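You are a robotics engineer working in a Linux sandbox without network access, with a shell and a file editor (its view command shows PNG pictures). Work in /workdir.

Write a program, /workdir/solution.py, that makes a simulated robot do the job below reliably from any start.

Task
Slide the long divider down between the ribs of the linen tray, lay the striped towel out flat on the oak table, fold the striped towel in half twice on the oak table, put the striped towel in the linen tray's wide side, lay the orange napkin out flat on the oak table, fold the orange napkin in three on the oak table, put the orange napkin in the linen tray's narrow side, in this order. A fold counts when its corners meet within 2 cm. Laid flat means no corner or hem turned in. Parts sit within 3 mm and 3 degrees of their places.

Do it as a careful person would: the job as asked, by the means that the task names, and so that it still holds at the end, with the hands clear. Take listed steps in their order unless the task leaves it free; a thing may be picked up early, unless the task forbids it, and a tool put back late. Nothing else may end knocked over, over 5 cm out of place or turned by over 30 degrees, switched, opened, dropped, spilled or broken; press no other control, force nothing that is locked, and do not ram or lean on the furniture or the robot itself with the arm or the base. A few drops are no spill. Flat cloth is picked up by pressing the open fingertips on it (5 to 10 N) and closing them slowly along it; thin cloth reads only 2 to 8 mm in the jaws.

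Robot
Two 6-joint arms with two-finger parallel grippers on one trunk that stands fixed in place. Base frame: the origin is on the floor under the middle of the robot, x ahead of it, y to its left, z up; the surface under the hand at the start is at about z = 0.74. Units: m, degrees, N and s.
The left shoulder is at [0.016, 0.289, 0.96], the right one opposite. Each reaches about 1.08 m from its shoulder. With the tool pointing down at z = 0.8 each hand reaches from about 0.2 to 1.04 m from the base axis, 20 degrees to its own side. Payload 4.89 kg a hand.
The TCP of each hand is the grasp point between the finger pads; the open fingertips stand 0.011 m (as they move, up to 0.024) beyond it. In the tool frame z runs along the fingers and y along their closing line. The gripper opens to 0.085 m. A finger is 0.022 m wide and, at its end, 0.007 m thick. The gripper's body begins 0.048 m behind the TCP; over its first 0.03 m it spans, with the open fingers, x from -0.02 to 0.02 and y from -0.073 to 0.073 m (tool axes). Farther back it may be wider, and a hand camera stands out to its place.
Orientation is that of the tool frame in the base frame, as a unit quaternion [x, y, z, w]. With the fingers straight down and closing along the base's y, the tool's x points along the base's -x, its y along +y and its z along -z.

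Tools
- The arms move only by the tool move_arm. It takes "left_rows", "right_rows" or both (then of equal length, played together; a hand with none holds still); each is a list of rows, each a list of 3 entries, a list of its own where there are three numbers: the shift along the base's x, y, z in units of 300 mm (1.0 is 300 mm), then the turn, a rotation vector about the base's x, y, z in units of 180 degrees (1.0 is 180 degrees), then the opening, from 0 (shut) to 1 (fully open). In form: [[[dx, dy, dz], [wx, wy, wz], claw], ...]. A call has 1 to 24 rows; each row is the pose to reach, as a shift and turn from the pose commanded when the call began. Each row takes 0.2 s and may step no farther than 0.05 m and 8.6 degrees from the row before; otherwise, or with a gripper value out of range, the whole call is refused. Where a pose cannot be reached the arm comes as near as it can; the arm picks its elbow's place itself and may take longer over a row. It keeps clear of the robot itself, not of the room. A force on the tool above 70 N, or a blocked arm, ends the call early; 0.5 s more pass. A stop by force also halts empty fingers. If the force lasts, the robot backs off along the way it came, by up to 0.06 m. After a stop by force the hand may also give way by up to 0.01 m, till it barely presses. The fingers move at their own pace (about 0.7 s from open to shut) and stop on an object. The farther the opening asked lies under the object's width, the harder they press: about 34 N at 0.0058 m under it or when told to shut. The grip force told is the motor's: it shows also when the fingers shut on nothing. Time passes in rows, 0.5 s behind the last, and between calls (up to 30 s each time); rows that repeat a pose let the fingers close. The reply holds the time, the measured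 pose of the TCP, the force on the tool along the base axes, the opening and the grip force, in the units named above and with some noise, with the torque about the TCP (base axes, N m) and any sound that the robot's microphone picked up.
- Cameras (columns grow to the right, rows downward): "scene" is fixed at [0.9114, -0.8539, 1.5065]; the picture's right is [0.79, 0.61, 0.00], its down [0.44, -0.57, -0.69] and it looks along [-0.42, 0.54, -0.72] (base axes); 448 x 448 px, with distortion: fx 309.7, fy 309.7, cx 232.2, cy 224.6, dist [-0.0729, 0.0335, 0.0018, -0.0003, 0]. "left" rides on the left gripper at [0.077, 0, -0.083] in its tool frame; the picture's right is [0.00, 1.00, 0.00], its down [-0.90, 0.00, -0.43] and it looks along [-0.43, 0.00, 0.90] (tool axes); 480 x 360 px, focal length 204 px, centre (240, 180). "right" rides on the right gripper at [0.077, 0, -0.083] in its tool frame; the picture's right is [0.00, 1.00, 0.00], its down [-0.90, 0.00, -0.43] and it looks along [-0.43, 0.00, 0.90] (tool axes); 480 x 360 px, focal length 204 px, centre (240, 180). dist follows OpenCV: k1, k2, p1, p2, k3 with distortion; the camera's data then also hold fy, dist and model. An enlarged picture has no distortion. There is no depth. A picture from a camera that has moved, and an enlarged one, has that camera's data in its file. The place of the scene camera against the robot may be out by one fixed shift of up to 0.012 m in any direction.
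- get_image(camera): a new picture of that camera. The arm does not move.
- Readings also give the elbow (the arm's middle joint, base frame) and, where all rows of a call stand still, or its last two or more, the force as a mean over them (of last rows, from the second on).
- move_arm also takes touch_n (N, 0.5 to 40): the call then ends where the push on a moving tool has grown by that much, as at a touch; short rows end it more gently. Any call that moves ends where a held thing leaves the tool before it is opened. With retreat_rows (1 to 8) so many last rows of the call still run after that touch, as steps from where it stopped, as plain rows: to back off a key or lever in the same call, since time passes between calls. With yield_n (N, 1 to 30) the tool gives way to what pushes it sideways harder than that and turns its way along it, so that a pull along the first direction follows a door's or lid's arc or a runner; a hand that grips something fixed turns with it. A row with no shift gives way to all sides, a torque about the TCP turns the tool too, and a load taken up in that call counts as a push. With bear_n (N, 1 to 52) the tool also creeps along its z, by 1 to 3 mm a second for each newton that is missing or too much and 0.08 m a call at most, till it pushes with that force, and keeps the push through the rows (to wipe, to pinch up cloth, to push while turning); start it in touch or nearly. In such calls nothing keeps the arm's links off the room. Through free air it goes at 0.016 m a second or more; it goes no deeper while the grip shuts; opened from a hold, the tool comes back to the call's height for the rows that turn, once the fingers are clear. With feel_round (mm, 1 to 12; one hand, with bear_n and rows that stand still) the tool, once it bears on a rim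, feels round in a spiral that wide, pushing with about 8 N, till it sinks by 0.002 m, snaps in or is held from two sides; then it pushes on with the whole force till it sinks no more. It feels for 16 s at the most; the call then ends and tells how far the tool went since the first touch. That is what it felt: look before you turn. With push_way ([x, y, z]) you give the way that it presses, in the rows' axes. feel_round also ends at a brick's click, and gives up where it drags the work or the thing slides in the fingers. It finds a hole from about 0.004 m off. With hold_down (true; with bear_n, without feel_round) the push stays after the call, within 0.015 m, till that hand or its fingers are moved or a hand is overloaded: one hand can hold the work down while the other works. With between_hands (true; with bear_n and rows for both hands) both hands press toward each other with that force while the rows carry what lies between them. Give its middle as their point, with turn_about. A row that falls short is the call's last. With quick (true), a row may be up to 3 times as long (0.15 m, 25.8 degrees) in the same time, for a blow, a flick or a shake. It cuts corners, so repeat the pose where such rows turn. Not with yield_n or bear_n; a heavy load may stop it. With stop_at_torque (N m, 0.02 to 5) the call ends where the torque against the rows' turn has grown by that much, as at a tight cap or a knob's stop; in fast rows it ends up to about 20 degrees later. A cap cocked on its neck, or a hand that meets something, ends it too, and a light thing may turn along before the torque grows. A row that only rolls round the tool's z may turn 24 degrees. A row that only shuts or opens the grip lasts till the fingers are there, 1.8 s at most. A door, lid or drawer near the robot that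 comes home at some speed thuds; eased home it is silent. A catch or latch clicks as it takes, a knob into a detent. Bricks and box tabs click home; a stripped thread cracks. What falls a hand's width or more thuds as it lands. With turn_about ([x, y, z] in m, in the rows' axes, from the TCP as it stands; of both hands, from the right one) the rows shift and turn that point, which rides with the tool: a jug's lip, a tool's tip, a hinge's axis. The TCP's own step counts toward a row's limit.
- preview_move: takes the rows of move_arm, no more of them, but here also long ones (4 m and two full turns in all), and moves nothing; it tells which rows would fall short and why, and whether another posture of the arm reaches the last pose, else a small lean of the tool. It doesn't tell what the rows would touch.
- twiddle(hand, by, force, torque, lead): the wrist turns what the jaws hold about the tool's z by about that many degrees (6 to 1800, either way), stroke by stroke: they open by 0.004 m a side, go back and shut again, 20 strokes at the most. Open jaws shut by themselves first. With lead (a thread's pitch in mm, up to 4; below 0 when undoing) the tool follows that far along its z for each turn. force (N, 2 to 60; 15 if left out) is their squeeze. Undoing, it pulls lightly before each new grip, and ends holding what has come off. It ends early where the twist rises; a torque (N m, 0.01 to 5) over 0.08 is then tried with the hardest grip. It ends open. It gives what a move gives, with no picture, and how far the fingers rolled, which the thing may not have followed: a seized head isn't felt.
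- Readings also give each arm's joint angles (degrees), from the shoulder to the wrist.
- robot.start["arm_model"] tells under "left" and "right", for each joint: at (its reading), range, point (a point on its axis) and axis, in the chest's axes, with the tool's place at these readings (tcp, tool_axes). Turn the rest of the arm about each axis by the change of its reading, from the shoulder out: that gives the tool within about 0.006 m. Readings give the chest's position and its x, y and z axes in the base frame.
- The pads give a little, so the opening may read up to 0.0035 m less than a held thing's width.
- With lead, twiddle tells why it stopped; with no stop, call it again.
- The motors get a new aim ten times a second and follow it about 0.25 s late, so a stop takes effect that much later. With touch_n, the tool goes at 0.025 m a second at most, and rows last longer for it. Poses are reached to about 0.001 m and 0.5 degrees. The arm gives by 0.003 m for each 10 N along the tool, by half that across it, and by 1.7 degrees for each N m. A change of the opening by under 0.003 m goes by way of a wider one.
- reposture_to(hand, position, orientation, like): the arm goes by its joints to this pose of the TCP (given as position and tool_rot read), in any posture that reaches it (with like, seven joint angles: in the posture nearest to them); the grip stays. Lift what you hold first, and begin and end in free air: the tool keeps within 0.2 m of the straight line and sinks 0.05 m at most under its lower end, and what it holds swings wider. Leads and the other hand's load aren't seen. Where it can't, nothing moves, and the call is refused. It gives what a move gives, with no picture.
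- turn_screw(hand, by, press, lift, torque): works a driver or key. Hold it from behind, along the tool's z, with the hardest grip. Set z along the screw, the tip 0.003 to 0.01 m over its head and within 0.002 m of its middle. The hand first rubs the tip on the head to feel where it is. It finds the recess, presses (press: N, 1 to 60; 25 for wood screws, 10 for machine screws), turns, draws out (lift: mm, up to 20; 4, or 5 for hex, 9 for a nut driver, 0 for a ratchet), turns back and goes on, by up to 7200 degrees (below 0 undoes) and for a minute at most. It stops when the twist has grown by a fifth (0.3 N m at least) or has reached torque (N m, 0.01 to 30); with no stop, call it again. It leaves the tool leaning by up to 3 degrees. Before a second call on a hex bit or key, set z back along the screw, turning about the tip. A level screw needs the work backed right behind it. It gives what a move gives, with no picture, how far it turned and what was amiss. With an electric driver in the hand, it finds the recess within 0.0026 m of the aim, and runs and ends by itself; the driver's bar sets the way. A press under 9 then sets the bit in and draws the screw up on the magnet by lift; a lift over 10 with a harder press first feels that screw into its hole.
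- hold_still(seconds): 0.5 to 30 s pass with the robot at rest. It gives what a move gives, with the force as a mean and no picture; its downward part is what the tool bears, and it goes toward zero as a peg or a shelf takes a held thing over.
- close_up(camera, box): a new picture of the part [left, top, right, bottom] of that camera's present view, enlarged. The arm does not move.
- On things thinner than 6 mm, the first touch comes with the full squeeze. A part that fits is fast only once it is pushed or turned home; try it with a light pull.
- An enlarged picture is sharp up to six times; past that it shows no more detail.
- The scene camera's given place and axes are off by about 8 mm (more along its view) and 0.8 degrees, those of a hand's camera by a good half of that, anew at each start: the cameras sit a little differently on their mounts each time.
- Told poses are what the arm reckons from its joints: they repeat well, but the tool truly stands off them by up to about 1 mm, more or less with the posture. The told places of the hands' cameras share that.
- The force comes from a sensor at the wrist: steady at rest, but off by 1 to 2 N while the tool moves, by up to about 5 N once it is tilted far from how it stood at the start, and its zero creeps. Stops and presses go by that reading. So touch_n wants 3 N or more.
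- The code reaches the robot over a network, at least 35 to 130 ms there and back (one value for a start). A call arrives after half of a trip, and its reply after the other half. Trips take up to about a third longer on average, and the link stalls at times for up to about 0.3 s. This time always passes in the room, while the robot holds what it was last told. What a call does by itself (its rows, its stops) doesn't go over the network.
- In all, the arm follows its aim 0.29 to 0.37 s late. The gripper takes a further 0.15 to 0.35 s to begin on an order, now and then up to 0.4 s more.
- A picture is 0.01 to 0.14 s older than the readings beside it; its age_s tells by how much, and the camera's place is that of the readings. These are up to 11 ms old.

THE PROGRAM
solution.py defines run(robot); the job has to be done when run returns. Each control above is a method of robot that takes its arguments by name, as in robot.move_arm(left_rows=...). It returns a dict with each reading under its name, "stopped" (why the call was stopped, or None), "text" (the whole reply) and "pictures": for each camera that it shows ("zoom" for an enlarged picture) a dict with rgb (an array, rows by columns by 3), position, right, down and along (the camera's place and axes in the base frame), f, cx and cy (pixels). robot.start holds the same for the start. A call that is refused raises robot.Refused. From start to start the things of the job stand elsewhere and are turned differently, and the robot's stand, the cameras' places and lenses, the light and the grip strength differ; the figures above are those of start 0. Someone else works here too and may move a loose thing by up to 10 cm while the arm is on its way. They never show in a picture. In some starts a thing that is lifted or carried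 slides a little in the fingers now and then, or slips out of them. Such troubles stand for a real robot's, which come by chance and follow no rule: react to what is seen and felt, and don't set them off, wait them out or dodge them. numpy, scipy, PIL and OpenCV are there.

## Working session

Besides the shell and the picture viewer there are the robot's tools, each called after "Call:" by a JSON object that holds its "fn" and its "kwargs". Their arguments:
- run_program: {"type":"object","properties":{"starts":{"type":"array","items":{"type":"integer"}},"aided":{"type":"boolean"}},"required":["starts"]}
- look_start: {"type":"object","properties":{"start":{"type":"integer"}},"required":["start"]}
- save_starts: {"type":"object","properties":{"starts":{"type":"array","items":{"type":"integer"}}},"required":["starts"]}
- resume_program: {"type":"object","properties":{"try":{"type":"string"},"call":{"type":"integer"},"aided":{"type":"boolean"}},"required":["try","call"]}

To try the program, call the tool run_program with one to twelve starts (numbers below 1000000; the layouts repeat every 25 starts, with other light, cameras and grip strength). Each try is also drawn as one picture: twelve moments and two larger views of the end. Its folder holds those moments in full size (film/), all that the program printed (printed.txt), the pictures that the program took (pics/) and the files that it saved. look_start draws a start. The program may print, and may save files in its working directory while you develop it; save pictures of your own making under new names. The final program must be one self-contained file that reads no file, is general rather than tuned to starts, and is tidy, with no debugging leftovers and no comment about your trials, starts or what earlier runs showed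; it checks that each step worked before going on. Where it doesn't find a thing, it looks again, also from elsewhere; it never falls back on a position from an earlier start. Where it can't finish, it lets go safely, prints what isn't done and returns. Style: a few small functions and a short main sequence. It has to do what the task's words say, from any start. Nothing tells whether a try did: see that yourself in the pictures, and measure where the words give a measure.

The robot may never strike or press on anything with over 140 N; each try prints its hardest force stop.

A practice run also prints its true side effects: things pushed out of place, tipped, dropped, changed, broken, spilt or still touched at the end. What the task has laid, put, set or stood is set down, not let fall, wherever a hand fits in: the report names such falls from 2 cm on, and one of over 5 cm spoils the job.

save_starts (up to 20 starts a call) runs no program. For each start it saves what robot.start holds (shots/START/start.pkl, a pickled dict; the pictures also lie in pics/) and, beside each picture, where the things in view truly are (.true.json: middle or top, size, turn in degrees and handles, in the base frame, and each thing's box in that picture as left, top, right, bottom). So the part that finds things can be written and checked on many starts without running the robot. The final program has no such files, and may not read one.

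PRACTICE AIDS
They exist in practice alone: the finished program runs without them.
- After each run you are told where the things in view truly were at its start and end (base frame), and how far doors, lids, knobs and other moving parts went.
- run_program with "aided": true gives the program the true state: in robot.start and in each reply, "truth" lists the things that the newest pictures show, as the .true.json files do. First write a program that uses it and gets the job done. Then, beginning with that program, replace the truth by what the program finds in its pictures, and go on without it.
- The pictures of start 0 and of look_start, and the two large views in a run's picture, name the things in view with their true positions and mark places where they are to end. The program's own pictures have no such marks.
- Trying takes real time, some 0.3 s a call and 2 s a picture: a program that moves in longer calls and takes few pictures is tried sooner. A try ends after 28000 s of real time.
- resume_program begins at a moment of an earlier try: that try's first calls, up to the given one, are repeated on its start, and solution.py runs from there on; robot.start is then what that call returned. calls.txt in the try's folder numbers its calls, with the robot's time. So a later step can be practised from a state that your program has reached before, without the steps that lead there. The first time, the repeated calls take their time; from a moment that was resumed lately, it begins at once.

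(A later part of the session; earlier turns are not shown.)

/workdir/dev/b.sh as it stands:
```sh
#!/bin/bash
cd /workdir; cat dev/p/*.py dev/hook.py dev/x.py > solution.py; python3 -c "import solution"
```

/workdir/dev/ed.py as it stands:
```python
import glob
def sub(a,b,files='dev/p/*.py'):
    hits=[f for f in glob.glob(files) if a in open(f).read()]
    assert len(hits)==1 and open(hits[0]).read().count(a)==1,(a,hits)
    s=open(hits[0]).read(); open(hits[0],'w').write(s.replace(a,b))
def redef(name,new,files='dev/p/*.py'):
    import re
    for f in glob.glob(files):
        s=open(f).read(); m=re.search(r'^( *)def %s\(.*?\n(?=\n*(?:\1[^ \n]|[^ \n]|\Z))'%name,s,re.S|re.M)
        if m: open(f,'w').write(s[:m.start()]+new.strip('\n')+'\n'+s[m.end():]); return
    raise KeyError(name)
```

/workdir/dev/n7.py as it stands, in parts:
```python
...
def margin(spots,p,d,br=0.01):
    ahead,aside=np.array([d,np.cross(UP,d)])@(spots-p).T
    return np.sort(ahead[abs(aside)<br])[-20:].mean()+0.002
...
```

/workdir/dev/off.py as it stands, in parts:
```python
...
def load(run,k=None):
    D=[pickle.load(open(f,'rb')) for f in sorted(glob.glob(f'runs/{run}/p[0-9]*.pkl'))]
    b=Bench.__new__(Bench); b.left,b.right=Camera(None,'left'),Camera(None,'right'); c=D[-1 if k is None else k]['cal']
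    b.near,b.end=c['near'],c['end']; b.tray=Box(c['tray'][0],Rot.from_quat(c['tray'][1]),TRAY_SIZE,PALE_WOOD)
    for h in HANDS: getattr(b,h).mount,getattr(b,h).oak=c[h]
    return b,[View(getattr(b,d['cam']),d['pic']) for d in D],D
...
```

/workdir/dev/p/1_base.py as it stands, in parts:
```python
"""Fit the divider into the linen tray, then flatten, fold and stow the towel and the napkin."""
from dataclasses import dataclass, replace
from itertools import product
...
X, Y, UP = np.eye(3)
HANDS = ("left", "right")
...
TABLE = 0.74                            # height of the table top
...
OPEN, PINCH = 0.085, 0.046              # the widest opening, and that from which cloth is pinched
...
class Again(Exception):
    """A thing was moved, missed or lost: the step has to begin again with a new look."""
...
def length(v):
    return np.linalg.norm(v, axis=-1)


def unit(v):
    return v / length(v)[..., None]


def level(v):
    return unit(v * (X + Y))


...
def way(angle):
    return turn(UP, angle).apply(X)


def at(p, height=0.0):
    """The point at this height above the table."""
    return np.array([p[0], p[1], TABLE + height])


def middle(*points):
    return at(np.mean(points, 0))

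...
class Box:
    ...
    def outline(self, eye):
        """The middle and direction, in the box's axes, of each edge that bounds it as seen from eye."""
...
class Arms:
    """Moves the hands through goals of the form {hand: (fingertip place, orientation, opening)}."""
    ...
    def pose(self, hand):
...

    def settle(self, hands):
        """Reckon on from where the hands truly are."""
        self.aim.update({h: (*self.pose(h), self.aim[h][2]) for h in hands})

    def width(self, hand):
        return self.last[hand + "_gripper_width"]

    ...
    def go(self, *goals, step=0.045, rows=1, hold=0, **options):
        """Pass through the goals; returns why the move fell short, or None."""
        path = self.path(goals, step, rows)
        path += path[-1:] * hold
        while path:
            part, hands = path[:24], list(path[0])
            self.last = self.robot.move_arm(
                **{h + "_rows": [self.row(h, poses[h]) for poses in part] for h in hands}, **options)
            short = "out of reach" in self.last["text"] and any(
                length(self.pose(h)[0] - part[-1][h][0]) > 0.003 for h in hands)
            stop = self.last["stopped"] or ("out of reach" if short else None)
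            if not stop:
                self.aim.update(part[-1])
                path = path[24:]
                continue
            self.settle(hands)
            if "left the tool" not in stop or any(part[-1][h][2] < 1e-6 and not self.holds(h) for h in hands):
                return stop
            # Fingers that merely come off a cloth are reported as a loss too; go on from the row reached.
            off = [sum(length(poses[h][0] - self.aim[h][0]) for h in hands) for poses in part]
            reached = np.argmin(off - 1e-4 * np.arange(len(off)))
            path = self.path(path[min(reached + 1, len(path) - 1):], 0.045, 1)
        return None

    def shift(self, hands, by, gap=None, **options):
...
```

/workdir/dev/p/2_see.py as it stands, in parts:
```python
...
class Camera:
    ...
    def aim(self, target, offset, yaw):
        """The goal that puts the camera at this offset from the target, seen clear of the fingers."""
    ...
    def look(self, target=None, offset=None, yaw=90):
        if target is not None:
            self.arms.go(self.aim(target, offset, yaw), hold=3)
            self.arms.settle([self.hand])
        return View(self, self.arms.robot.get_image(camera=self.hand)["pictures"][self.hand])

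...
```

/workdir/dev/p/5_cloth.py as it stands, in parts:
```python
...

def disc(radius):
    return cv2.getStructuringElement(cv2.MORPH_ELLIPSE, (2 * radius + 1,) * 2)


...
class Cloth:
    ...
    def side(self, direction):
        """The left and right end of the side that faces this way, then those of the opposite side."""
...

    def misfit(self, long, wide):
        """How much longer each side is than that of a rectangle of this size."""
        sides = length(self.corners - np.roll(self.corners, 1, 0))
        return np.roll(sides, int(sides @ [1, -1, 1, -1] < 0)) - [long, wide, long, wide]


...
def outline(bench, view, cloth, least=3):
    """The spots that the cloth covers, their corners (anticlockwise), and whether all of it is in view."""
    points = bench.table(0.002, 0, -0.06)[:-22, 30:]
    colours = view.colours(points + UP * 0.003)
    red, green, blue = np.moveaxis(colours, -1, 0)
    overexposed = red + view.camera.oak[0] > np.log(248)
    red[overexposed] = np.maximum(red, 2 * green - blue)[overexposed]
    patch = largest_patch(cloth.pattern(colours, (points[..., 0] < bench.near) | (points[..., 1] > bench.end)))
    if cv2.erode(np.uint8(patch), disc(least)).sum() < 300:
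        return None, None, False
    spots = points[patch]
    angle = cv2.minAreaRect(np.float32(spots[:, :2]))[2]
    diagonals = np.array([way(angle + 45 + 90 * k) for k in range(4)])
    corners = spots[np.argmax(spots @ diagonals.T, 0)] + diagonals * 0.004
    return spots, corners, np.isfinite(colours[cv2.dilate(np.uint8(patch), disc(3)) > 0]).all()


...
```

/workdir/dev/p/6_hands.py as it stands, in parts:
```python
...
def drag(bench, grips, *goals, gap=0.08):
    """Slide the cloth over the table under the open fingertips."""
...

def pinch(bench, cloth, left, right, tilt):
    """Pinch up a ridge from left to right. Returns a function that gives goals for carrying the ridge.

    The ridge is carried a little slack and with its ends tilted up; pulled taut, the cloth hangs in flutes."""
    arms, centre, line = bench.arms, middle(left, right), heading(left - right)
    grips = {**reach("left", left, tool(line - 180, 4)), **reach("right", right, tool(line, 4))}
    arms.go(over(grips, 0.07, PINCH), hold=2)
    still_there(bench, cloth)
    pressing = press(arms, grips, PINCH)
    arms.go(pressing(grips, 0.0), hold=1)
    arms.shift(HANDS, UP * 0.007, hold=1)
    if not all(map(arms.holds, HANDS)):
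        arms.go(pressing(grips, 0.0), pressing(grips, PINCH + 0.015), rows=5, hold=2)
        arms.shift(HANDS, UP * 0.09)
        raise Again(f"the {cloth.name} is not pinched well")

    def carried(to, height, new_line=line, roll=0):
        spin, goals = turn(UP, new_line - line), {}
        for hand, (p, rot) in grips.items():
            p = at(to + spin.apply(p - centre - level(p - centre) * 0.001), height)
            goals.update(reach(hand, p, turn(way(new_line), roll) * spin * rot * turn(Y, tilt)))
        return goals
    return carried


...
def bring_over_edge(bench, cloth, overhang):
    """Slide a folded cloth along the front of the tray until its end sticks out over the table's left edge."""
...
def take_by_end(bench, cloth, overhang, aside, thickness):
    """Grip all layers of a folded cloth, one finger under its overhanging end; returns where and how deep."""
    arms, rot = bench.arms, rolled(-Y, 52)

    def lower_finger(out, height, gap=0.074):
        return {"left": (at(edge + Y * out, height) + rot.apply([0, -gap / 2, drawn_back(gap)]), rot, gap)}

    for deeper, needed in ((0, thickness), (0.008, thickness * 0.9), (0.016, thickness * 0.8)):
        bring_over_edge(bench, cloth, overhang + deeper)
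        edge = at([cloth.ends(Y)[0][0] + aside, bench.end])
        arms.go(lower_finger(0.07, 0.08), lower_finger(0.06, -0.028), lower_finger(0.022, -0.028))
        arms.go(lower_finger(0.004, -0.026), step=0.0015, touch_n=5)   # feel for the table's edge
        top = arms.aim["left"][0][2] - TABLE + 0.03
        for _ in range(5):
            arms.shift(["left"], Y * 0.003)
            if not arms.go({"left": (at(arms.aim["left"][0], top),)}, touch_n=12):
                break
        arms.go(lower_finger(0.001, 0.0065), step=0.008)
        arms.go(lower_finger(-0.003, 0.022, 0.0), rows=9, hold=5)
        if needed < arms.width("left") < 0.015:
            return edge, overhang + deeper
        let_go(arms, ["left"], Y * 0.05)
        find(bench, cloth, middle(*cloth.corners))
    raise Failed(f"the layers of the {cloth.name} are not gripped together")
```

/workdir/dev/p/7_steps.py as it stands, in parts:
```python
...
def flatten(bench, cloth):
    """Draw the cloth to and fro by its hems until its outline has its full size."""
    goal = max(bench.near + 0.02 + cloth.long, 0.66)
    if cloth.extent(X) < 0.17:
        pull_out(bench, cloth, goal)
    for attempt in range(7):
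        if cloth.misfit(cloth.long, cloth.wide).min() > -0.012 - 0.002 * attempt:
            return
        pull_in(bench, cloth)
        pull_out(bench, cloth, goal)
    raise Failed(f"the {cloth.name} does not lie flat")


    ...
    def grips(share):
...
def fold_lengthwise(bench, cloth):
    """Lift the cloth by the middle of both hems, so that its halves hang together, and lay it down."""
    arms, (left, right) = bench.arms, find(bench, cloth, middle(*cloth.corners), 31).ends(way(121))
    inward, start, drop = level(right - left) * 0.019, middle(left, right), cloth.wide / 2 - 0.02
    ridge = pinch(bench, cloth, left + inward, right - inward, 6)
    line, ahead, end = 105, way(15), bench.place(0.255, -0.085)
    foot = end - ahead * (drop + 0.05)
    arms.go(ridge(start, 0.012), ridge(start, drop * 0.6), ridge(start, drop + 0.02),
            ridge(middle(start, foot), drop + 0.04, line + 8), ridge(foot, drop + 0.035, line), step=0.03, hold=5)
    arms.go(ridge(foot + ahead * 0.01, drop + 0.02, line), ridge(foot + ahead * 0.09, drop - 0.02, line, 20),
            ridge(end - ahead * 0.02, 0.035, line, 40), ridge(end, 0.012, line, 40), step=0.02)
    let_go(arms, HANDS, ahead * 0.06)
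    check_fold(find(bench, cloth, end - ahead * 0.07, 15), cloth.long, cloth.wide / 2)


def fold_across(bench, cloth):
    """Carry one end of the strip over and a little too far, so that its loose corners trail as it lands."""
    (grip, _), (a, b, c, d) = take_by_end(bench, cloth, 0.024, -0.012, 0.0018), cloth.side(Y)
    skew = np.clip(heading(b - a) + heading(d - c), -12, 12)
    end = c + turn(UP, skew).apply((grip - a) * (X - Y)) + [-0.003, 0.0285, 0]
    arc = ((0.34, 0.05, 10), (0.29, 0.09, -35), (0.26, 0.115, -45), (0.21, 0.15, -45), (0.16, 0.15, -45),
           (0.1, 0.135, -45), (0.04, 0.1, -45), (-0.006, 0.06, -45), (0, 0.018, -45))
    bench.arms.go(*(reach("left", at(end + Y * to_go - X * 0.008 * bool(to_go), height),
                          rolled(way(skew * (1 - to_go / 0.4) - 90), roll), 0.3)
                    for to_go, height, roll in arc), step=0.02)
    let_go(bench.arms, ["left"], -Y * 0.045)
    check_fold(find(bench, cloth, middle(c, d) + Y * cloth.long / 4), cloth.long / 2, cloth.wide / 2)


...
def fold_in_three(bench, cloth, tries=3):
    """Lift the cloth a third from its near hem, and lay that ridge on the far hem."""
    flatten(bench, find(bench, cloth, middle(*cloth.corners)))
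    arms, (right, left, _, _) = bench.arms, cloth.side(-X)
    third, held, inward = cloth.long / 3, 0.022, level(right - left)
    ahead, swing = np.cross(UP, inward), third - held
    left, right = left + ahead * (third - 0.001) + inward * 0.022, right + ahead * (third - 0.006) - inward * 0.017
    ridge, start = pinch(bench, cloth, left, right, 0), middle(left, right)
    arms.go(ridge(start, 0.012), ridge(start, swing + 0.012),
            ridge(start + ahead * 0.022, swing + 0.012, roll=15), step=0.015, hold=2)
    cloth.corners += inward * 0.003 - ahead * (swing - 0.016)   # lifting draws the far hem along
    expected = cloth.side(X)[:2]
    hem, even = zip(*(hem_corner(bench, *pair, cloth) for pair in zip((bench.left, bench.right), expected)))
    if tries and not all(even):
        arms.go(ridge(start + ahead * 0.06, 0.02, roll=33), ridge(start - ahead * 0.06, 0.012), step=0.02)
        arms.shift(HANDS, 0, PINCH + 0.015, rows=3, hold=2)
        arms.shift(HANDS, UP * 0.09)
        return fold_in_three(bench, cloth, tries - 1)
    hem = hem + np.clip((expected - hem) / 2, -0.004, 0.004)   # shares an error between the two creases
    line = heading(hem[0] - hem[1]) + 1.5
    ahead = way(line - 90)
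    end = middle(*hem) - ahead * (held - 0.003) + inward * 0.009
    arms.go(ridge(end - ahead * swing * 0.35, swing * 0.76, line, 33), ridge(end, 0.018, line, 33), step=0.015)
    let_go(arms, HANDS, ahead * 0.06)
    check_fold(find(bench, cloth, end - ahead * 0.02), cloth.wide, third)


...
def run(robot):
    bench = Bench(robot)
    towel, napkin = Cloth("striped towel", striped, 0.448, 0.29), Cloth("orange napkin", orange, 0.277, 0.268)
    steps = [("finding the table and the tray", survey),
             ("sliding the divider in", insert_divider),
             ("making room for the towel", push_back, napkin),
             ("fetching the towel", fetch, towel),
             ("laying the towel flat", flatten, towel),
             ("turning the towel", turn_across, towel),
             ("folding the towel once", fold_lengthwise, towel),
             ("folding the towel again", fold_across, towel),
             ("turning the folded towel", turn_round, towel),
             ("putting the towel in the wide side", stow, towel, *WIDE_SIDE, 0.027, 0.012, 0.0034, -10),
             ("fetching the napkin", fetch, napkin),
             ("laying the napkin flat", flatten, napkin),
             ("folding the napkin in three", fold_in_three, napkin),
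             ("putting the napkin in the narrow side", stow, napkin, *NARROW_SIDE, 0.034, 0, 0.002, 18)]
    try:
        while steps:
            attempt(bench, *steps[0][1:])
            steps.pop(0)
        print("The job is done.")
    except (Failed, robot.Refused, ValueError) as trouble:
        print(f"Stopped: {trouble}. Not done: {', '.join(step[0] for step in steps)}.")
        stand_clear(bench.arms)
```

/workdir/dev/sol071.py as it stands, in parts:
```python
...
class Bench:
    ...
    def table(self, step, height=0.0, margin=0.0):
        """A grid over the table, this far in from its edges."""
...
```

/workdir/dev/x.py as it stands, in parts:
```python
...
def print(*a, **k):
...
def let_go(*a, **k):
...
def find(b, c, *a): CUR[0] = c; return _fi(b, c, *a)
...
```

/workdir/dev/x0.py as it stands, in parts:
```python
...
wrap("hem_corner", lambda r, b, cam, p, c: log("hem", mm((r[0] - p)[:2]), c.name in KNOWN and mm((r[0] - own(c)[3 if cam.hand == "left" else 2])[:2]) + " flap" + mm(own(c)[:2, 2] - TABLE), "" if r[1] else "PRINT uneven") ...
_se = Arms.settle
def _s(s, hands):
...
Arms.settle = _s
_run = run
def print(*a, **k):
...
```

```bash
cd /workdir; cat > /tmp/e.py <<'E'
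exec(open('dev/ed.py').read())
sub('''            self.arms.settle([self.hand])
''','''            self.arms.correct_drift(self.hand)
''')
sub('''    def settle(self, hands):
        """Reckon on from where the hands truly are."""
        self.aim.update({h: (*self.pose(h), self.aim[h][2]) for h in hands})
''','''    def correct_drift(self, hand):
        """Stops leave the reckoned place a little off; draw it toward the reading of a hand at rest."""
        p, rot, gap = self.aim[hand]
        self.aim[hand] = (p + (self.pose(hand)[0] - p) / 4, rot, gap)
''')
sub('''            self.settle(hands)
''','''            self.aim.update({h: (*self.pose(h), self.aim[h][2]) for h in hands})
            if "passed its limit" in stop:
                raise Again("a hand met something")
''')
sub('''    def misfit(self, long, wide):''','''    def margin(self, p, direction):
        """How far the cloth reaches beyond p in this direction."""
        ahead, aside = np.array([direction, np.cross(UP, direction)]) @ (self.spots - p).T
        strip = ahead[(abs(aside) < 0.012) & (ahead > 0)]
        return 2 * strip.sum() / max(len(strip), 1)

    def inset(self, p, *margins):
        """The point near p that has these margins (direction, distance)."""
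        for direction, distance in margins:
            p = p + direction * (self.margin(p, direction) - distance)
        return p

    def is_flat(self, slack):
        """Whether the outline has its full size, and no corner of it is much blunter than a right angle."""
        a, b, c, d = self.side(X)
        bluntest = max(np.sum(length(self.spots - corner) < 12 * CELL) for corner in self.corners) / 12 ** 2 * 2
        return (min(length(a - c), length(b - d)) > self.long - slack and np.degrees(bluntest) < 108
                and min(length(a - b), length(c - d)) > self.wide - 2 * slack)

    def misfit(self, long, wide):''')
sub("points = bench.table(0.002, 0, -0.06)","points = bench.table(CELL, 0, -0.06)")
sub('''def disc(radius):''','''CELL = 0.002   # the spacing of the spots that make up a cloth's outline


def disc(radius):''')
sub("if cloth.misfit(cloth.long, cloth.wide).min() > -0.012 - 0.002 * attempt:","if cloth.is_flat(0.007 + 0.0015 * attempt):")
sub("orange, 0.277, 0.268)","orange, 0.275, 0.268)")
sub('''        arms.go(pressing(grips, 0.0), pressing(grips, PINCH + 0.015), rows=5, hold=2)
        arms.shift(HANDS, UP * 0.09)
        raise''','''        drop_ridge(arms)
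        drag(bench, *({h: (p + way(line - 90) * d, rot) for h, (p, rot) in grips.items()} for d in (0.07, 0.125)),
             gap=0.04)   # draws the ridge out again
        raise''')
sub('''def pinch(bench, cloth''','''def release_ridge(arms):
    arms.shift(HANDS, 0, PINCH + 0.015, rows=3, hold=2)
    arms.shift(HANDS, UP * 0.09)


def pinch(bench, cloth''')
sub("drop_ridge(","release_ridge(")
sub('''        arms.shift(HANDS, 0, PINCH + 0.015, rows=3, hold=2)
        arms.shift(HANDS, UP * 0.09)
        return fold''','''        release_ridge(arms)
        return fold''')
sub('''    inward, start, drop = level(right - left) * 0.019, middle(left, right), cloth.wide / 2 - 0.02
    ridge = pinch(bench, cloth, left + inward, right - inward, 6)
''','''    out, start, drop = level(left - right), middle(left, right), cloth.wide / 2 - 0.02
    across = np.cross(UP, out)
    left, right = (p + across * (cloth.margin(p, across) - cloth.margin(p, -across)) / 2
                   for p in (left - out * 0.04, right + out * 0.04))
    ridge = pinch(bench, cloth, cloth.inset(left, (out, 0.013)), cloth.inset(right, (-out, 0.029)), 6)
''')
sub('''    left, right = left + ahead * (third - 0.001) + inward * 0.022, right + ahead * (third - 0.006) - inward * 0.017
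''','''    left = cloth.inset(left + ahead * third + inward * 0.04, (-inward, 0.0205), (-ahead, third - 0.006))
    right = cloth.inset(right + ahead * third - inward * 0.04, (inward, 0.023), (-ahead, third - 0.012))
''')
sub("(swing - 0.016)","(swing - 0.014)")
sub("take_by_end(bench, cloth, 0.024, -0.012, 0.0018)","take_by_end(bench, cloth, 0.026, -0.012, 0.0018)")
sub("[-0.003, 0.0285, 0]","[-0.005, 0.028, 0]")
s=open('dev/x0.py').read(); i=s.index('_se = Arms.settle'); j=s.index('_run = run'); open('dev/x0.py','w').write(s[:i]+s[j:])
E
python3 /tmp/e.py; sed -n '/^def stand_clear/,/^def run/p' dev/p/7_steps.py; grep -h 'passed its limit' runs/068_start*/log.txt | cut -c1-140; grep -B3 -A3 'passed its limit' runs/068_start4/log.txt | cut -c1-140
```

```text
def stand_clear(arms):
    """Set down whatever is held, open the fingers and raise both hands."""
    for hand in HANDS:
        p, _, gap = arms.aim[hand]
        if gap < 0.001 < arms.width(hand):
            arms.go({hand: (at(p, 0.015),)}, touch_n=6)
        arms.shift([hand], 0, max(gap, arms.width(hand) + 0.02), rows=3)
        arms.go({hand: (at(p, max(p[2] - TABLE, 0.2)),)})


def attempt(bench, step, *things):
    for _ in range(10):
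        try:
            return step(bench, *things)
        except Again as trouble:
            print(f"Trying again: {trouble}.")
            stand_clear(bench.arms)
    raise Failed("ten attempts went wrong")


def run(robot):
 756   ! stopped in row 5 (right hand): the force on the tool passed its limit at 70 N (the readings are from after the stop) CP
 711   ! stopped in row 5 (right hand): the force on the tool passed its limit at 70 N (the readings are from after the stop) CP
 688 RAISE pinch Again('the orange napkin is not pinched well') ['[2.0,0.0]', '[62.4,62.0]', '[60.8,60.8]']
 688 PRINT Trying again: the orange napkin is not pinched well.
 700 see 134 fold_in_three o [183,7] sides [274,252,268,278] own [249,268,277,275] open 0.98 top 16 err [2,1,3,4]
 711   ! stopped in row 5 (right hand): the force on the tool passed its limit at 70 N (the readings are from after the stop) CP
 713 RAISE pinch Again('the orange napkin is not pinched well') ['[0.0,2.0]', '[60.8,42.0]', '[0.0,0.0]']
 713 PRINT Trying again: the orange napkin is not pinched well.
 725 see 137 fold_in_three o [183,-3] sides [275,272,268,247] own [272,270,245,275] open 0.98 top 19 err [2,2,1,2]
```

```bash
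cd /workdir; cat > /tmp/e.py <<'E'
exec(open('dev/ed.py').read())
redef('stand_clear','''
def stand_clear(arms):
    """Set down whatever is held, open the fingers and raise both hands."""
    for hand in HANDS:
        p, _, gap = arms.aim[hand]
        with suppress(Again, arms.robot.Refused):
            if gap < 0.001 < arms.width(hand) < 0.06:
                arms.go({hand: (at(p, 0.015),)}, touch_n=6)
            arms.shift([hand], 0, max(gap, arms.width(hand) + 0.02), rows=3)
            arms.go({hand: (at(p, max(p[2] - TABLE, 0.2)),)})
''')
sub("from dataclasses import","from contextlib import suppress\nfrom dataclasses import")
sub('''        bring_over_edge(bench, cloth, overhang + deeper)
''','''        bring_over_edge(bench, find(bench, cloth, middle(*cloth.corners)), overhang + deeper)
''')
sub('''        let_go(arms, ["left"], Y * 0.05)
        find(bench, cloth, middle(*cloth.corners))
''','''        let_go(arms, ["left"], Y * 0.05)
''')
E
python3 /tmp/e.py; cat > dev/n8.py <<'E'
exec(open('dev/off.py').read())
import re
def tip(v):
    a=v.axes; return v.place-0.077*unit(-0.9*a[1]-0.43*a[2])+0.107*unit(-0.43*a[1]+0.9*a[2])
class Stop(Exception): pass
for who,cl in (('fold_in_three',Cloth("orange napkin", orange, 0.275, 0.268)),('fold_lengthwise',Cloth("striped towel", striped, 0.448, 0.29))):
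  for d in sorted(glob.glob('runs/069_*')):
    b,V,D=load(d[5:]); b.arms=None
    for k,x in enumerate(D):
        if 'still_there' in x['who'] and who in x['who'] and x['cam']=='left':
            cl.spots,cl.corners,_=outline(b,V[k-1],cl,8); find=lambda *a:cl; flatten=lambda *a:0
            def pinch(b,c,l,r,t): print(who,d[5:],cl.is_flat(0.007),1000*(l-tip(V[k]))[:2],1000*(r-tip(V[k+1]))[:2]); raise Stop
            try: globals()[who](b,cl)
            except Stop: pass
E
python3 dev/n8.py; cp dev/x0.py dev/x.py; bash dev/b.sh
```

```text
fold_in_three 069_start25 True [-4.2  0.6] [-1.9 -5.7]
fold_in_three 069_start30 True [ 1.3 -4.1] [ 0.2 -6.8]
fold_in_three 069_start33 True [-2.3 -2.6] [-0.2 -5.3]
fold_in_three 069_start36 True [0.4 1.2] [ 0.4 -1.4]
fold_in_three 069_start39 True [-1.9  1.1] [-1.4 -1.6]
fold_in_three 069_start41 True [ 2.2 -0.6] [-0.   0.3]
fold_in_three 069_start42 True [-2.3  0.7] [-3.7 -2.2]
fold_in_three 069_start43 True [-1.4  1.8] [-0.5 -4.1]
fold_in_three 069_start47 True [ 4.7 -0.1] [ 3.2 -5. ]
fold_in_three 069_start48 True [3.  4.5] [-0.  -1.5]
fold_in_three 069_start49 True [1.1 1.9] [-2.1 -4.2]
fold_lengthwise 069_start25 False [ 1.5 -0.9] [-1.5 -1.7]
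fold_lengthwise 069_start30 False [ 1.2 -3.7] [-0.6 -2. ]
fold_lengthwise 069_start33 False [ 1.5 -4.4] [ 0.8 -0.8]
fold_lengthwise 069_start36 False [ 0.8 -1. ] [0.2 0.6]
fold_lengthwise 069_start39 False [ 1.4 -3.1] [-0.4  0.6]
fold_lengthwise 069_start41 False [ 2.7 -3.3] [-0.8  2.4]
fold_lengthwise 069_start42 False [ 0.  -3.6] [-2.4  0.8]
fold_lengthwise 069_start43 False [2.  0.6] [0.7 0.2]
fold_lengthwise 069_start47 False [-2.2  6.2] [1.6 0.1]
fold_lengthwise 069_start48 False [ 1.  -0.9] [-1.1 -0.2]
fold_lengthwise 069_start49 False [ 3.2 -1.6] [ 1.2 -4.3]
```

Call:
{"fn": "run_program", "kwargs": {"starts": [29,33,54,57,61,62,63,64,65,67,68,69], "aided": true}}

```text
start 29: the program ran to its end; ended at 659 s after 379 calls; force stops 0; side effects: none; picture: runs/077_start29/film.png
truly, at the start (base frame, m): linen tray middle [0.746, 0.24, 0.762], turned -91.0 degrees; long divider middle [0.794, 0.512, 0.777], turned 10.0 degrees; striped towel middle [0.931, -0.379, 0.745], its own corners [[0.862, -0.232, 0.741], [0.838, -0.513, 0.741], [1.039, -0.526, 0.741], [1.032, -0.24, 0.741]], 48% lying open; oak table top [0.73, 0.07, 0.74], turned -90.0 degrees; linen tray's wide side top [0.747, 0.311, 0.745], turned -91.0 degrees; orange napkin middle [0.899, -0.093, 0.744], its own corners [[0.763, -0.097, 0.741], [1.018, -0.153, 0.741], [1.043, -0.026, 0.741], [0.78, -0.009, 0.741]], 52% lying open; linen tray's narrow side top [0.745, 0.139, 0.745], turned -91.0 degrees
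truly, at the end (base frame, m): linen tray middle [0.746, 0.239, 0.762], turned -91.0 degrees; long divider middle [0.746, 0.209, 0.77], turned -1.0 degrees; striped towel middle [0.735, 0.311, 0.75], its own corners [[0.629, 0.382, 0.752], [0.628, 0.378, 0.748], [0.624, 0.373, 0.747], [0.628, 0.375, 0.746]], 27% lying open; oak table top [0.73, 0.07, 0.74], turned -90.0 degrees; linen tray's wide side top [0.747, 0.31, 0.745], turned -91.0 degrees; orange napkin middle [0.754, 0.129, 0.748], its own corners [[0.611, 0.101, 0.761], [0.882, 0.088, 0.765], [0.894, 0.175, 0.747], [0.616, 0.171, 0.746]], 37% lying open; linen tray's narrow side top [0.745, 0.138, 0.745], turned -91.0 degrees; teal t-shirt middle [0.539, -0.709, 0.773], its own corners (two of the hem, then the upper outer ends) [[0.584, -0.703, 0.743], [0.543, -0.696, 0.741], [0.492, -0.636, 0.741], [0.558, -0.811, 0.741]], the middle of its top edge [0.485, -0.723, 0.747], 21% lying open; folded yellow t-shirt middle [0.815, -0.704, 0.771], turned -89.0 degrees; folded yellow t-shirt middle [0.825, -0.7, 0.75], turned -91.0 degrees
The job is done.

start 33: the program ran to its end; ended at 646 s after 383 calls; force stops 0; side effects: none; picture: runs/077_start33/film.png
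truly, at the start (base frame, m): linen tray middle [0.687, 0.227, 0.762], turned -91.0 degrees; long divider middle [0.716, 0.472, 0.777], turned 5.0 degrees; striped towel middle [0.834, -0.377, 0.745], its own corners [[0.768, -0.229, 0.741], [0.738, -0.511, 0.741], [0.938, -0.527, 0.741], [0.939, -0.241, 0.741]], 48% lying open; oak table top [0.63, 0.07, 0.74], turned -90.0 degrees; linen tray's wide side top [0.688, 0.298, 0.745], turned -91.0 degrees; orange napkin middle [0.799, -0.108, 0.744], its own corners [[0.672, -0.161, 0.741], [0.93, -0.124, 0.741], [0.912, 0.003, 0.741], [0.659, -0.069, 0.741]], 52% lying open; linen tray's narrow side top [0.686, 0.126, 0.745], turned -91.0 degrees
truly, at the end (base frame, m): linen tray middle [0.688, 0.228, 0.762], turned -91.0 degrees; long divider middle [0.687, 0.198, 0.77], turned -1.0 degrees; striped towel middle [0.675, 0.303, 0.749], its own corners [[0.57, 0.374, 0.753], [0.572, 0.371, 0.75], [0.562, 0.364, 0.747], [0.567, 0.368, 0.746]], 28% lying open; oak table top [0.63, 0.07, 0.74], turned -90.0 degrees; linen tray's wide side top [0.688, 0.299, 0.745], turned -91.0 degrees; orange napkin middle [0.694, 0.123, 0.748], its own corners [[0.554, 0.089, 0.765], [0.823, 0.084, 0.762], [0.837, 0.165, 0.746], [0.56, 0.174, 0.746]], 37% lying open; linen tray's narrow side top [0.686, 0.127, 0.745], turned -91.0 degrees; teal t-shirt middle [0.439, -0.709, 0.773], its own corners (two of the hem, then the upper outer ends) [[0.484, -0.703, 0.743], [0.443, -0.697, 0.741], [0.392, -0.637, 0.741], [0.458, -0.811, 0.741]], the middle of its top edge [0.385, -0.723, 0.747], 21% lying open; folded yellow t-shirt middle [0.715, -0.705, 0.771], turned -89.0 degrees; folded yellow t-shirt middle [0.725, -0.701,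 0.75], turned -91.0 degrees
The job is done.

start 54: the program ran to its end; ended at 666 s after 401 calls; force stops 0; side effects: none; picture: runs/077_start54/film.png
truly, at the start (base frame, m): linen tray middle [0.746, 0.24, 0.762], turned -91.0 degrees; long divider middle [0.794, 0.512, 0.777], turned 10.0 degrees; striped towel middle [0.931, -0.379, 0.745], its own corners [[0.862, -0.232, 0.741], [0.838, -0.513, 0.741], [1.039, -0.526, 0.741], [1.032, -0.24, 0.741]], 48% lying open; oak table top [0.73, 0.07, 0.74], turned -90.0 degrees; linen tray's wide side top [0.747, 0.311, 0.745], turned -91.0 degrees; orange napkin middle [0.899, -0.093, 0.744], its own corners [[0.763, -0.097, 0.741], [1.018, -0.153, 0.741], [1.043, -0.026, 0.741], [0.78, -0.009, 0.741]], 52% lying open; linen tray's narrow side top [0.745, 0.139, 0.745], turned -91.0 degrees; teal t-shirt middle [0.539, -0.709, 0.773], its own corners (two of the hem, then the upper outer ends) [[0.584, -0.703, 0.743], [0.543, -0.696, 0.741], [0.492, -0.636, 0.741], [0.558, -0.811, 0.741]], the middle of its top edge [0.485, -0.723, 0.747], 21% lying open; divider stand middle [0.794, 0.512, 0.755], turned 10.0 degrees
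truly, at the end (base frame, m): linen tray middle [0.746, 0.241, 0.762], turned -90.0 degrees; long divider middle [0.746, 0.21, 0.77], turned 0.0 degrees; striped towel middle [0.735, 0.313, 0.75], its own corners [[0.63, 0.385, 0.751], [0.631, 0.382, 0.75], [0.624, 0.375, 0.747], [0.627, 0.377, 0.746]], 27% lying open; oak table top [0.73, 0.07, 0.74], turned -90.0 degrees; linen tray's wide side top [0.747, 0.312, 0.745], turned -90.0 degrees; orange napkin middle [0.751, 0.138, 0.749], its own corners [[0.612, 0.095, 0.76], [0.884, 0.105, 0.76], [0.889, 0.183, 0.746], [0.61, 0.176, 0.746]], 35% lying open; linen tray's narrow side top [0.746, 0.14, 0.745], turned -90.0 degrees; teal t-shirt middle [0.539, -0.709, 0.773], its own corners (two of the hem, then the upper outer ends) [[0.584, -0.703, 0.743], [0.543, -0.696, 0.741], [0.492, -0.636, 0.741], [0.558, -0.811, 0.741]], the middle of its top edge [0.485, -0.723, 0.747], 21% lying open; folded yellow t-shirt middle [0.815, -0.704, 0.771], turned -89.0 degrees; folded yellow t-shirt middle [0.825, -0.7, 0.75], turned -91.0 degrees
The job is done.

start 57: the program ran to its end; ended at 311 s after 219 calls; force stops 0; side effects: none; picture: runs/077_start57/film.png
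truly, at the start (base frame, m): linen tray middle [0.711, 0.226, 0.762], turned -96.0 degrees; long divider middle [0.727, 0.478, 0.777], turned 3.0 degrees; striped towel middle [0.834, -0.368, 0.745], its own corners [[0.759, -0.225, 0.741], [0.748, -0.507, 0.741], [0.95, -0.51, 0.741], [0.929, -0.224, 0.741]], 48% lying open; oak table top [0.68, 0.07, 0.74], turned -90.0 degrees; linen tray's wide side top [0.719, 0.296, 0.745], turned -96.0 degrees; orange napkin middle [0.842, -0.115, 0.744], its own corners [[0.716, -0.165, 0.741], [0.973, -0.13, 0.741], [0.955, -0.004, 0.741], [0.702, -0.075, 0.741]], 52% lying open; linen tray's narrow side top [0.7, 0.125, 0.745], turned -96.0 degrees; divider stand middle [0.727, 0.478, 0.755], turned 3.0 degrees
truly, at the end (base frame, m): linen tray middle [0.712, 0.23, 0.762], turned -96.0 degrees; long divider middle [0.709, 0.2, 0.77], turned -6.0 degrees; striped towel middle [0.487, -0.251, 0.742], its own corners [[0.365, -0.043, 0.741], [0.367, -0.051, 0.743], [0.484, -0.483, 0.741], [0.48, -0.476, 0.741]], 53% lying open; oak table top [0.68, 0.07, 0.74], turned -90.0 degrees; linen tray's wide side top [0.719, 0.301, 0.745], turned -96.0 degrees; orange napkin middle [0.932, -0.111, 0.744], its own corners [[0.794, -0.138, 0.742], [1.053, -0.155, 0.741], [1.064, -0.023, 0.741], [0.804, -0.045, 0.741]], 54% lying open; linen tray's narrow side top [0.701, 0.13, 0.745], turned -96.0 degrees; divider stand middle [0.727, 0.478, 0.755], turned 3.0 degrees
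Stopped: the striped towel is not found. Not done: folding the towel again, turning the folded towel, putting the towel in the wide side, fetching the napkin, laying the napkin flat, folding the napkin in three, putting the napkin in the narrow side.

start 61: the program ran to its end; ended at 683 s after 410 calls; force stops 0; side effects: none; picture: runs/077_start61/film.png
truly, at the start (base frame, m): linen tray middle [0.593, 0.337, 0.762], turned -91.0 degrees; long divider middle [0.626, 0.596, 0.777], turned 2.0 degrees; striped towel middle [0.777, -0.282, 0.745], its own corners [[0.708, -0.136, 0.741], [0.687, -0.421, 0.741], [0.89, -0.427, 0.741], [0.875, -0.141, 0.741]], 48% lying open; oak table top [0.58, 0.17, 0.74], turned -90.0 degrees; linen tray's wide side top [0.594, 0.408, 0.745], turned -91.0 degrees; orange napkin middle [0.724, -0.026, 0.744], its own corners [[0.587, -0.043, 0.741], [0.846, -0.077, 0.741], [0.861, 0.052, 0.741], [0.599, 0.048, 0.741]], 52% lying open; linen tray's narrow side top [0.59, 0.236, 0.745], turned -91.0 degrees; divider stand middle [0.626, 0.596, 0.755], turned 2.0 degrees
truly, at the end (base frame, m): linen tray middle [0.593, 0.337, 0.762], turned -91.0 degrees; long divider middle [0.592, 0.306, 0.77], turned -1.0 degrees; striped towel middle [0.586, 0.406, 0.749], its own corners [[0.478, 0.471, 0.752], [0.48, 0.471, 0.749], [0.475, 0.47, 0.747], [0.479, 0.473, 0.746]], 27% lying open; oak table top [0.58, 0.17, 0.74], turned -90.0 degrees; linen tray's wide side top [0.595, 0.408, 0.745], turned -91.0 degrees; orange napkin middle [0.601, 0.228, 0.748], its own corners [[0.456, 0.205, 0.757], [0.727, 0.173, 0.748], [0.74, 0.277, 0.746], [0.462, 0.268, 0.746]], 38% lying open; linen tray's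 narrow side top [0.591, 0.236, 0.745], turned -91.0 degrees; teal t-shirt middle [0.389, -0.609, 0.773], its own corners (two of the hem, then the upper outer ends) [[0.434, -0.603, 0.743], [0.393, -0.597, 0.741], [0.342, -0.537, 0.741], [0.408, -0.711, 0.741]], the middle of its top edge [0.335, -0.623, 0.747], 21% lying open; folded yellow t-shirt middle [0.665, -0.605, 0.771], turned -89.0 degrees; folded yellow t-shirt middle [0.675, -0.601, 0.75], turned -91.0 degrees
The job is done.

start 62: the program ran to its end; ended at 280 s after 193 calls; force stops 0; side effects: none; picture: runs/077_start62/film.png
truly, at the start (base frame, m): linen tray middle [0.663, 0.286, 0.762], turned -87.0 degrees; long divider middle [0.693, 0.541, 0.777], turned 6.0 degrees; striped towel middle [0.83, -0.32, 0.745], its own corners [[0.751, -0.177, 0.741], [0.747, -0.463, 0.741], [0.947, -0.46, 0.741], [0.922, -0.174, 0.741]], 49% lying open; oak table top [0.63, 0.12, 0.74], turned -90.0 degrees; linen tray's wide side top [0.659, 0.357, 0.745], turned -87.0 degrees; orange napkin middle [0.867, -0.045, 0.747], its own corners [[0.732, -0.075, 0.741], [0.987, -0.103, 0.741], [1.004, 0.028, 0.741], [0.741, 0.023, 0.741]], 46% lying open; linen tray's narrow side top [0.668, 0.185, 0.745], turned -87.0 degrees; divider stand middle [0.693, 0.541, 0.755], turned 6.0 degrees; folded yellow t-shirt middle [0.715, -0.654, 0.771], turned -89.0 degrees; folded yellow t-shirt middle [0.725, -0.65, 0.75], turned -91.0 degrees
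truly, at the end (base frame, m): linen tray middle [0.662, 0.286, 0.762], turned -87.0 degrees; long divider middle [0.663, 0.255, 0.77], turned 3.0 degrees; striped towel middle [0.436, -0.203, 0.742], its own corners [[0.314, 0.005, 0.741], [0.313, -0.002, 0.742], [0.432, -0.435, 0.741], [0.43, -0.428, 0.741]], 53% lying open; oak table top [0.63, 0.12, 0.74], turned -90.0 degrees; linen tray's wide side top [0.658, 0.357, 0.745], turned -87.0 degrees; orange napkin middle [0.868, -0.052, 0.745], its own corners [[0.733, -0.072, 0.741], [0.993, -0.108, 0.741], [1.003, 0.029, 0.741], [0.739, 0.017, 0.741]], 52% lying open; linen tray's narrow side top [0.667, 0.185, 0.745], turned -87.0 degrees; divider stand middle [0.693, 0.541, 0.755], turned 6.0 degrees
Stopped: the striped towel is not found. Not done: folding the towel again, turning the folded towel, putting the towel in the wide side, fetching the napkin, laying the napkin flat, folding the napkin in three, putting the napkin in the narrow side.

start 63: the program ran to its end; ended at 652 s after 385 calls; force stops 0; side effects: none; picture: runs/077_start63/film.png
truly, at the start (base frame, m): linen tray middle [0.689, 0.194, 0.762], turned -90.0 degrees; long divider middle [0.675, 0.433, 0.777], turned 3.0 degrees; striped towel middle [0.827, -0.424, 0.745], its own corners [[0.757, -0.278, 0.741], [0.736, -0.561, 0.741], [0.937, -0.571, 0.741], [0.927, -0.284, 0.741]], 49% lying open; oak table top [0.63, 0.02, 0.74], turned -90.0 degrees; linen tray's wide side top [0.689, 0.265, 0.745], turned -90.0 degrees; orange napkin middle [0.853, -0.177, 0.744], its own corners [[0.72, -0.208, 0.741], [0.981, -0.213, 0.741], [0.981, -0.084, 0.741], [0.721, -0.118, 0.741]], 52% lying open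; linen tray's narrow side top [0.688, 0.093, 0.745], turned -90.0 degrees; divider stand middle [0.675, 0.433, 0.755], turned 3.0 degrees; teal t-shirt middle [0.439, -0.759, 0.773], its own corners (two of the hem, then the upper outer ends) [[0.484, -0.753, 0.743], [0.443, -0.747, 0.741], [0.392, -0.687, 0.741], [0.458, -0.861, 0.741]], the middle of its top edge [0.385, -0.773, 0.747], 21% lying open
truly, at the end (base frame, m): linen tray middle [0.688, 0.198, 0.762], turned -90.0 degrees; long divider middle [0.688, 0.168, 0.77], turned 0.0 degrees; striped towel middle [0.681, 0.278, 0.749], its own corners [[0.572, 0.341, 0.755], [0.574, 0.339, 0.749], [0.565, 0.336, 0.747], [0.569, 0.339, 0.746]], 27% lying open; oak table top [0.63, 0.02, 0.74], turned -90.0 degrees; linen tray's wide side top [0.688, 0.269, 0.745], turned -90.0 degrees; orange napkin middle [0.699, 0.095, 0.749], its own corners [[0.556, 0.062, 0.766], [0.83, 0.057, 0.761], [0.843, 0.134, 0.746], [0.564, 0.141, 0.746]], 36% lying open; linen tray's narrow side top [0.688, 0.097, 0.745], turned -90.0 degrees; teal t-shirt middle [0.439, -0.759, 0.773], its own corners (two of the hem, then the upper outer ends) [[0.484, -0.753, 0.743], [0.443, -0.747, 0.741], [0.392, -0.687, 0.741], [0.458, -0.861, 0.741]], the middle of its top edge [0.385, -0.773, 0.747], 21% lying open; folded yellow t-shirt middle [0.715, -0.755, 0.771], turned -89.0 degrees; folded yellow t-shirt middle [0.725, -0.751, 0.75], turned -91.0 degrees
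The job is done.

start 64: the program ran to its end; ended at 633 s after 378 calls; force stops 0; side effects: none; picture: runs/077_start64/film.png
truly, at the start (base frame, m): linen tray middle [0.704, 0.284, 0.762], turned -87.0 degrees; long divider middle [0.755, 0.558, 0.777], turned -4.0 degrees; striped towel middle [0.879, -0.327, 0.745], its own corners [[0.797, -0.188, 0.741], [0.8, -0.471, 0.741], [1.002, -0.462, 0.741], [0.966, -0.179, 0.741]], 48% lying open; oak table top [0.68, 0.12, 0.74], turned -90.0 degrees; linen tray's wide side top [0.7, 0.355, 0.745], turned -87.0 degrees; orange napkin middle [0.869, -0.046, 0.744], its own corners [[0.745, -0.105, 0.741], [1.001, -0.054, 0.741], [0.974, 0.072, 0.741], [0.726, -0.015, 0.741]], 52% lying open; linen tray's narrow side top [0.709, 0.183, 0.745], turned -87.0 degrees; divider stand middle [0.755, 0.558, 0.755], turned -4.0 degrees
truly, at the end (base frame, m): linen tray middle [0.704, 0.283, 0.762], turned -87.0 degrees; long divider middle [0.705, 0.253, 0.77], turned 3.0 degrees; striped towel middle [0.685, 0.357, 0.749], its own corners [[0.572, 0.421, 0.753], [0.572, 0.417, 0.749], [0.57, 0.409, 0.747], [0.576, 0.412, 0.746]], 28% lying open; oak table top [0.68, 0.12, 0.74], turned -90.0 degrees; linen tray's wide side top [0.7, 0.354, 0.745], turned -87.0 degrees; orange napkin middle [0.718, 0.175, 0.748], its own corners [[0.578, 0.133, 0.76], [0.848, 0.133, 0.747], [0.852, 0.237, 0.746], [0.575, 0.206, 0.746]], 39% lying open; linen tray's narrow side top [0.71, 0.182, 0.745], turned -87.0 degrees; teal t-shirt middle [0.489, -0.659, 0.773], its own corners (two of the hem, then the upper outer ends) [[0.534, -0.653, 0.743], [0.493, -0.647, 0.741], [0.442, -0.587, 0.741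], [0.508, -0.761, 0.741]], the middle of its top edge [0.435, -0.673, 0.747], 21% lying open; folded yellow t-shirt middle [0.765, -0.655, 0.771], turned -89.0 degrees; folded yellow t-shirt middle [0.775, -0.651, 0.75], turned -91.0 degrees
The job is done.

start 65: the program ran to its end; ended at 657 s after 398 calls; force stops 0; side effects: none; picture: runs/077_start65/film.png
truly, at the start (base frame, m): linen tray middle [0.715, 0.288, 0.762], turned -93.0 degrees; long divider middle [0.733, 0.567, 0.777], turned 6.0 degrees; striped towel middle [0.849, -0.331, 0.745], its own corners [[0.78, -0.185, 0.741], [0.757, -0.467, 0.741], [0.959, -0.478, 0.741], [0.95, -0.192, 0.741]], 49% lying open; oak table top [0.68, 0.12, 0.74], turned -90.0 degrees; linen tray's wide side top [0.718, 0.359, 0.745], turned -93.0 degrees; orange napkin middle [0.835, -0.08, 0.744], its own corners [[0.707, -0.131, 0.741], [0.967, -0.097, 0.741], [0.949, 0.03, 0.741], [0.695, -0.039, 0.741]], 52% lying open; linen tray's narrow side top [0.71, 0.187, 0.745], turned -93.0 degrees; divider stand middle [0.733, 0.567, 0.755], turned 6.0 degrees
truly, at the end (base frame, m): linen tray middle [0.715, 0.289, 0.762], turned -93.0 degrees; long divider middle [0.713, 0.259, 0.77], turned -2.0 degrees; striped towel middle [0.704, 0.362, 0.749], its own corners [[0.598, 0.433, 0.755], [0.599, 0.434, 0.748], [0.596, 0.427, 0.747], [0.6, 0.429, 0.746]], 26% lying open; oak table top [0.68, 0.12, 0.74], turned -90.0 degrees; linen tray's wide side top [0.718, 0.36, 0.745], turned -93.0 degrees; orange napkin middle [0.719, 0.18, 0.748], its own corners [[0.575, 0.154, 0.762], [0.848, 0.122, 0.747], [0.859, 0.228, 0.746], [0.58, 0.224, 0.746]], 39% lying open; linen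 tray's narrow side top [0.71, 0.188, 0.745], turned -93.0 degrees; teal t-shirt middle [0.489, -0.659, 0.773], its own corners (two of the hem, then the upper outer ends) [[0.534, -0.653, 0.743], [0.493, -0.647, 0.741], [0.442, -0.587, 0.741], [0.508, -0.761, 0.741]], the middle of its top edge [0.435, -0.673, 0.747], 21% lying open; folded yellow t-shirt middle [0.765, -0.655, 0.771], turned -89.0 degrees; folded yellow t-shirt middle [0.775, -0.651, 0.75], turned -91.0 degrees
The job is done.

start 67: the program ran to its end; ended at 687 s after 393 calls; force stops 0; side effects: none; picture: runs/077_start67/film.png
truly, at the start (base frame, m): linen tray middle [0.67, 0.183, 0.762], turned -89.0 degrees; long divider middle [0.7, 0.442, 0.777], turned 4.0 degrees; striped towel middle [0.834, -0.421, 0.745], its own corners [[0.764, -0.274, 0.741], [0.741, -0.557, 0.741], [0.942, -0.567, 0.741], [0.934, -0.281, 0.741]], 48% lying open; oak table top [0.63, 0.02, 0.74], turned -90.0 degrees; linen tray's wide side top [0.669, 0.254, 0.745], turned -89.0 degrees; orange napkin middle [0.839, -0.152, 0.744], its own corners [[0.71, -0.199, 0.741], [0.969, -0.174, 0.741], [0.956, -0.045, 0.741], [0.7, -0.106, 0.741]], 53% lying open; linen tray's narrow side top [0.671, 0.082, 0.745], turned -89.0 degrees
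truly, at the end (base frame, m): linen tray middle [0.67, 0.185, 0.762], turned -89.0 degrees; long divider middle [0.67, 0.155, 0.77], turned 1.0 degrees; striped towel middle [0.663, 0.257, 0.749], its own corners [[0.554, 0.323, 0.752], [0.558, 0.32, 0.75], [0.548, 0.316, 0.747], [0.551, 0.318, 0.746]], 28% lying open; oak table top [0.63, 0.02, 0.74], turned -90.0 degrees; linen tray's wide side top [0.669, 0.256, 0.745], turned -89.0 degrees; orange napkin middle [0.677, 0.075, 0.749], its own corners [[0.536, 0.046, 0.766], [0.803, 0.033, 0.764], [0.821, 0.102, 0.746], [0.543, 0.128, 0.746]], 36% lying open; linen tray's narrow side top [0.671, 0.084, 0.745], turned -89.0 degrees; teal t-shirt middle [0.439, -0.759, 0.773], its own corners (two of the hem, then the upper outer ends) [[0.484, -0.753, 0.743], [0.443, -0.746, 0.741], [0.392, -0.686, 0.741], [0.458, -0.861, 0.741]], the middle of its top edge [0.385, -0.773, 0.747], 21% lying open; folded yellow t-shirt middle [0.715, -0.754, 0.771], turned -89.0 degrees; folded yellow t-shirt middle [0.725, -0.75, 0.75], turned -91.0 degrees
The job is done.

start 68: the program ran to its end; ended at 292 s after 207 calls; force stops 0; side effects: none; picture: runs/077_start68/film.png
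truly, at the start (base frame, m): linen tray middle [0.676, 0.292, 0.762], turned -90.0 degrees; long divider middle [0.683, 0.549, 0.777], turned 8.0 degrees; striped towel middle [0.851, -0.319, 0.745], its own corners [[0.779, -0.173, 0.741], [0.76, -0.457, 0.741], [0.961, -0.464, 0.741], [0.949, -0.178, 0.741]], 48% lying open; oak table top [0.63, 0.12, 0.74], turned -90.0 degrees; linen tray's wide side top [0.677, 0.363, 0.745], turned -90.0 degrees; orange napkin middle [0.82, -0.038, 0.744], its own corners [[0.682, -0.043, 0.741], [0.938, -0.098, 0.741], [0.964, 0.027, 0.741], [0.702, 0.047, 0.741]], 52% lying open; linen tray's narrow side top [0.675, 0.191, 0.745], turned -90.0 degrees; divider stand middle [0.683, 0.549, 0.755], turned 8.0 degrees; folded yellow t-shirt middle [0.715, -0.654, 0.771], turned -89.0 degrees; folded yellow t-shirt middle [0.725, -0.65, 0.75], turned -91.0 degrees
truly, at the end (base frame, m): linen tray middle [0.675, 0.291, 0.762], turned -90.0 degrees; long divider middle [0.675, 0.261, 0.77], turned 0.0 degrees; striped towel middle [0.434, -0.201, 0.742], its own corners [[0.313, 0.007, 0.741], [0.314, -0.001, 0.743], [0.432, -0.434, 0.742], [0.428, -0.427, 0.741]], 53% lying open; oak table top [0.63, 0.12, 0.74], turned -90.0 degrees; linen tray's wide side top [0.675, 0.362, 0.745], turned -90.0 degrees; orange napkin middle [0.875, -0.056, 0.744], its own corners [[0.727, -0.066, 0.741], [0.983, -0.128, 0.741], [1.024, -0.001, 0.741], [0.768, 0.04, 0.741]], 55% lying open; linen tray's narrow side top [0.675, 0.19, 0.745], turned -90.0 degrees; divider stand middle [0.683, 0.549, 0.755], turned 8.0 degrees
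Stopped: the striped towel is not found. Not done: folding the towel again, turning the folded towel, putting the towel in the wide side, fetching the napkin, laying the napkin flat, folding the napkin in three, putting the napkin in the narrow side.

start 69: the program ran to its end; ended at 733 s after 445 calls; force stops 0; side effects: none; picture: runs/077_start69/film.png
truly, at the start (base frame, m): linen tray middle [0.595, 0.283, 0.762], turned -95.0 degrees; long divider middle [0.625, 0.565, 0.777], turned 9.0 degrees; striped towel middle [0.75, -0.327, 0.745], its own corners [[0.671, -0.186, 0.741], [0.67, -0.471, 0.741], [0.872, -0.463, 0.741], [0.839, -0.18, 0.741]], 49% lying open; oak table top [0.58, 0.12, 0.74], turned -90.0 degrees; linen tray's wide side top [0.601, 0.354, 0.745], turned -95.0 degrees; orange napkin middle [0.749, -0.048, 0.744], its own corners [[0.615, -0.024, 0.741], [0.851, -0.132, 0.741], [0.905, -0.016, 0.741], [0.653, 0.061, 0.741]], 52% lying open; linen tray's narrow side top [0.588, 0.183, 0.745], turned -95.0 degrees; divider stand middle [0.625, 0.565, 0.755], turned 9.0 degrees; folded yellow t-shirt middle [0.665, -0.654, 0.771], turned -89.0 degrees; folded yellow t-shirt middle [0.675, -0.65, 0.75], turned -91.0 degrees
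truly, at the end (base frame, m): linen tray middle [0.595, 0.284, 0.762], turned -95.0 degrees; long divider middle [0.592, 0.254, 0.77], turned -5.0 degrees; striped towel middle [0.589, 0.358, 0.749], its own corners [[0.485, 0.431, 0.752], [0.488, 0.431, 0.75], [0.481, 0.427, 0.747], [0.485, 0.429, 0.746]], 27% lying open; oak table top [0.58, 0.12, 0.74], turned -90.0 degrees; linen tray's wide side top [0.601, 0.355, 0.745], turned -95.0 degrees; orange napkin middle [0.595, 0.183, 0.748], its own corners [[0.455, 0.149, 0.763], [0.726, 0.143, 0.759], [0.741, 0.217, 0.746], [0.463, 0.237, 0.746]], 38% lying open; linen tray's narrow side top [0.587, 0.184, 0.745], turned -95.0 degrees; teal t-shirt middle [0.389, -0.659, 0.773], its own corners (two of the hem, then the upper outer ends) [[0.434, -0.653, 0.743], [0.393, -0.646, 0.741], [0.342, -0.586, 0.741], [0.408, -0.761, 0.741]], the middle of its top edge [0.335, -0.673, 0.747], 21% lying open; folded yellow t-shirt middle [0.665, -0.654, 0.771], turned -89.0 degrees; folded yellow t-shirt middle [0.675, -0.65, 0.75], turned -91.0 degrees
The job is done.
```

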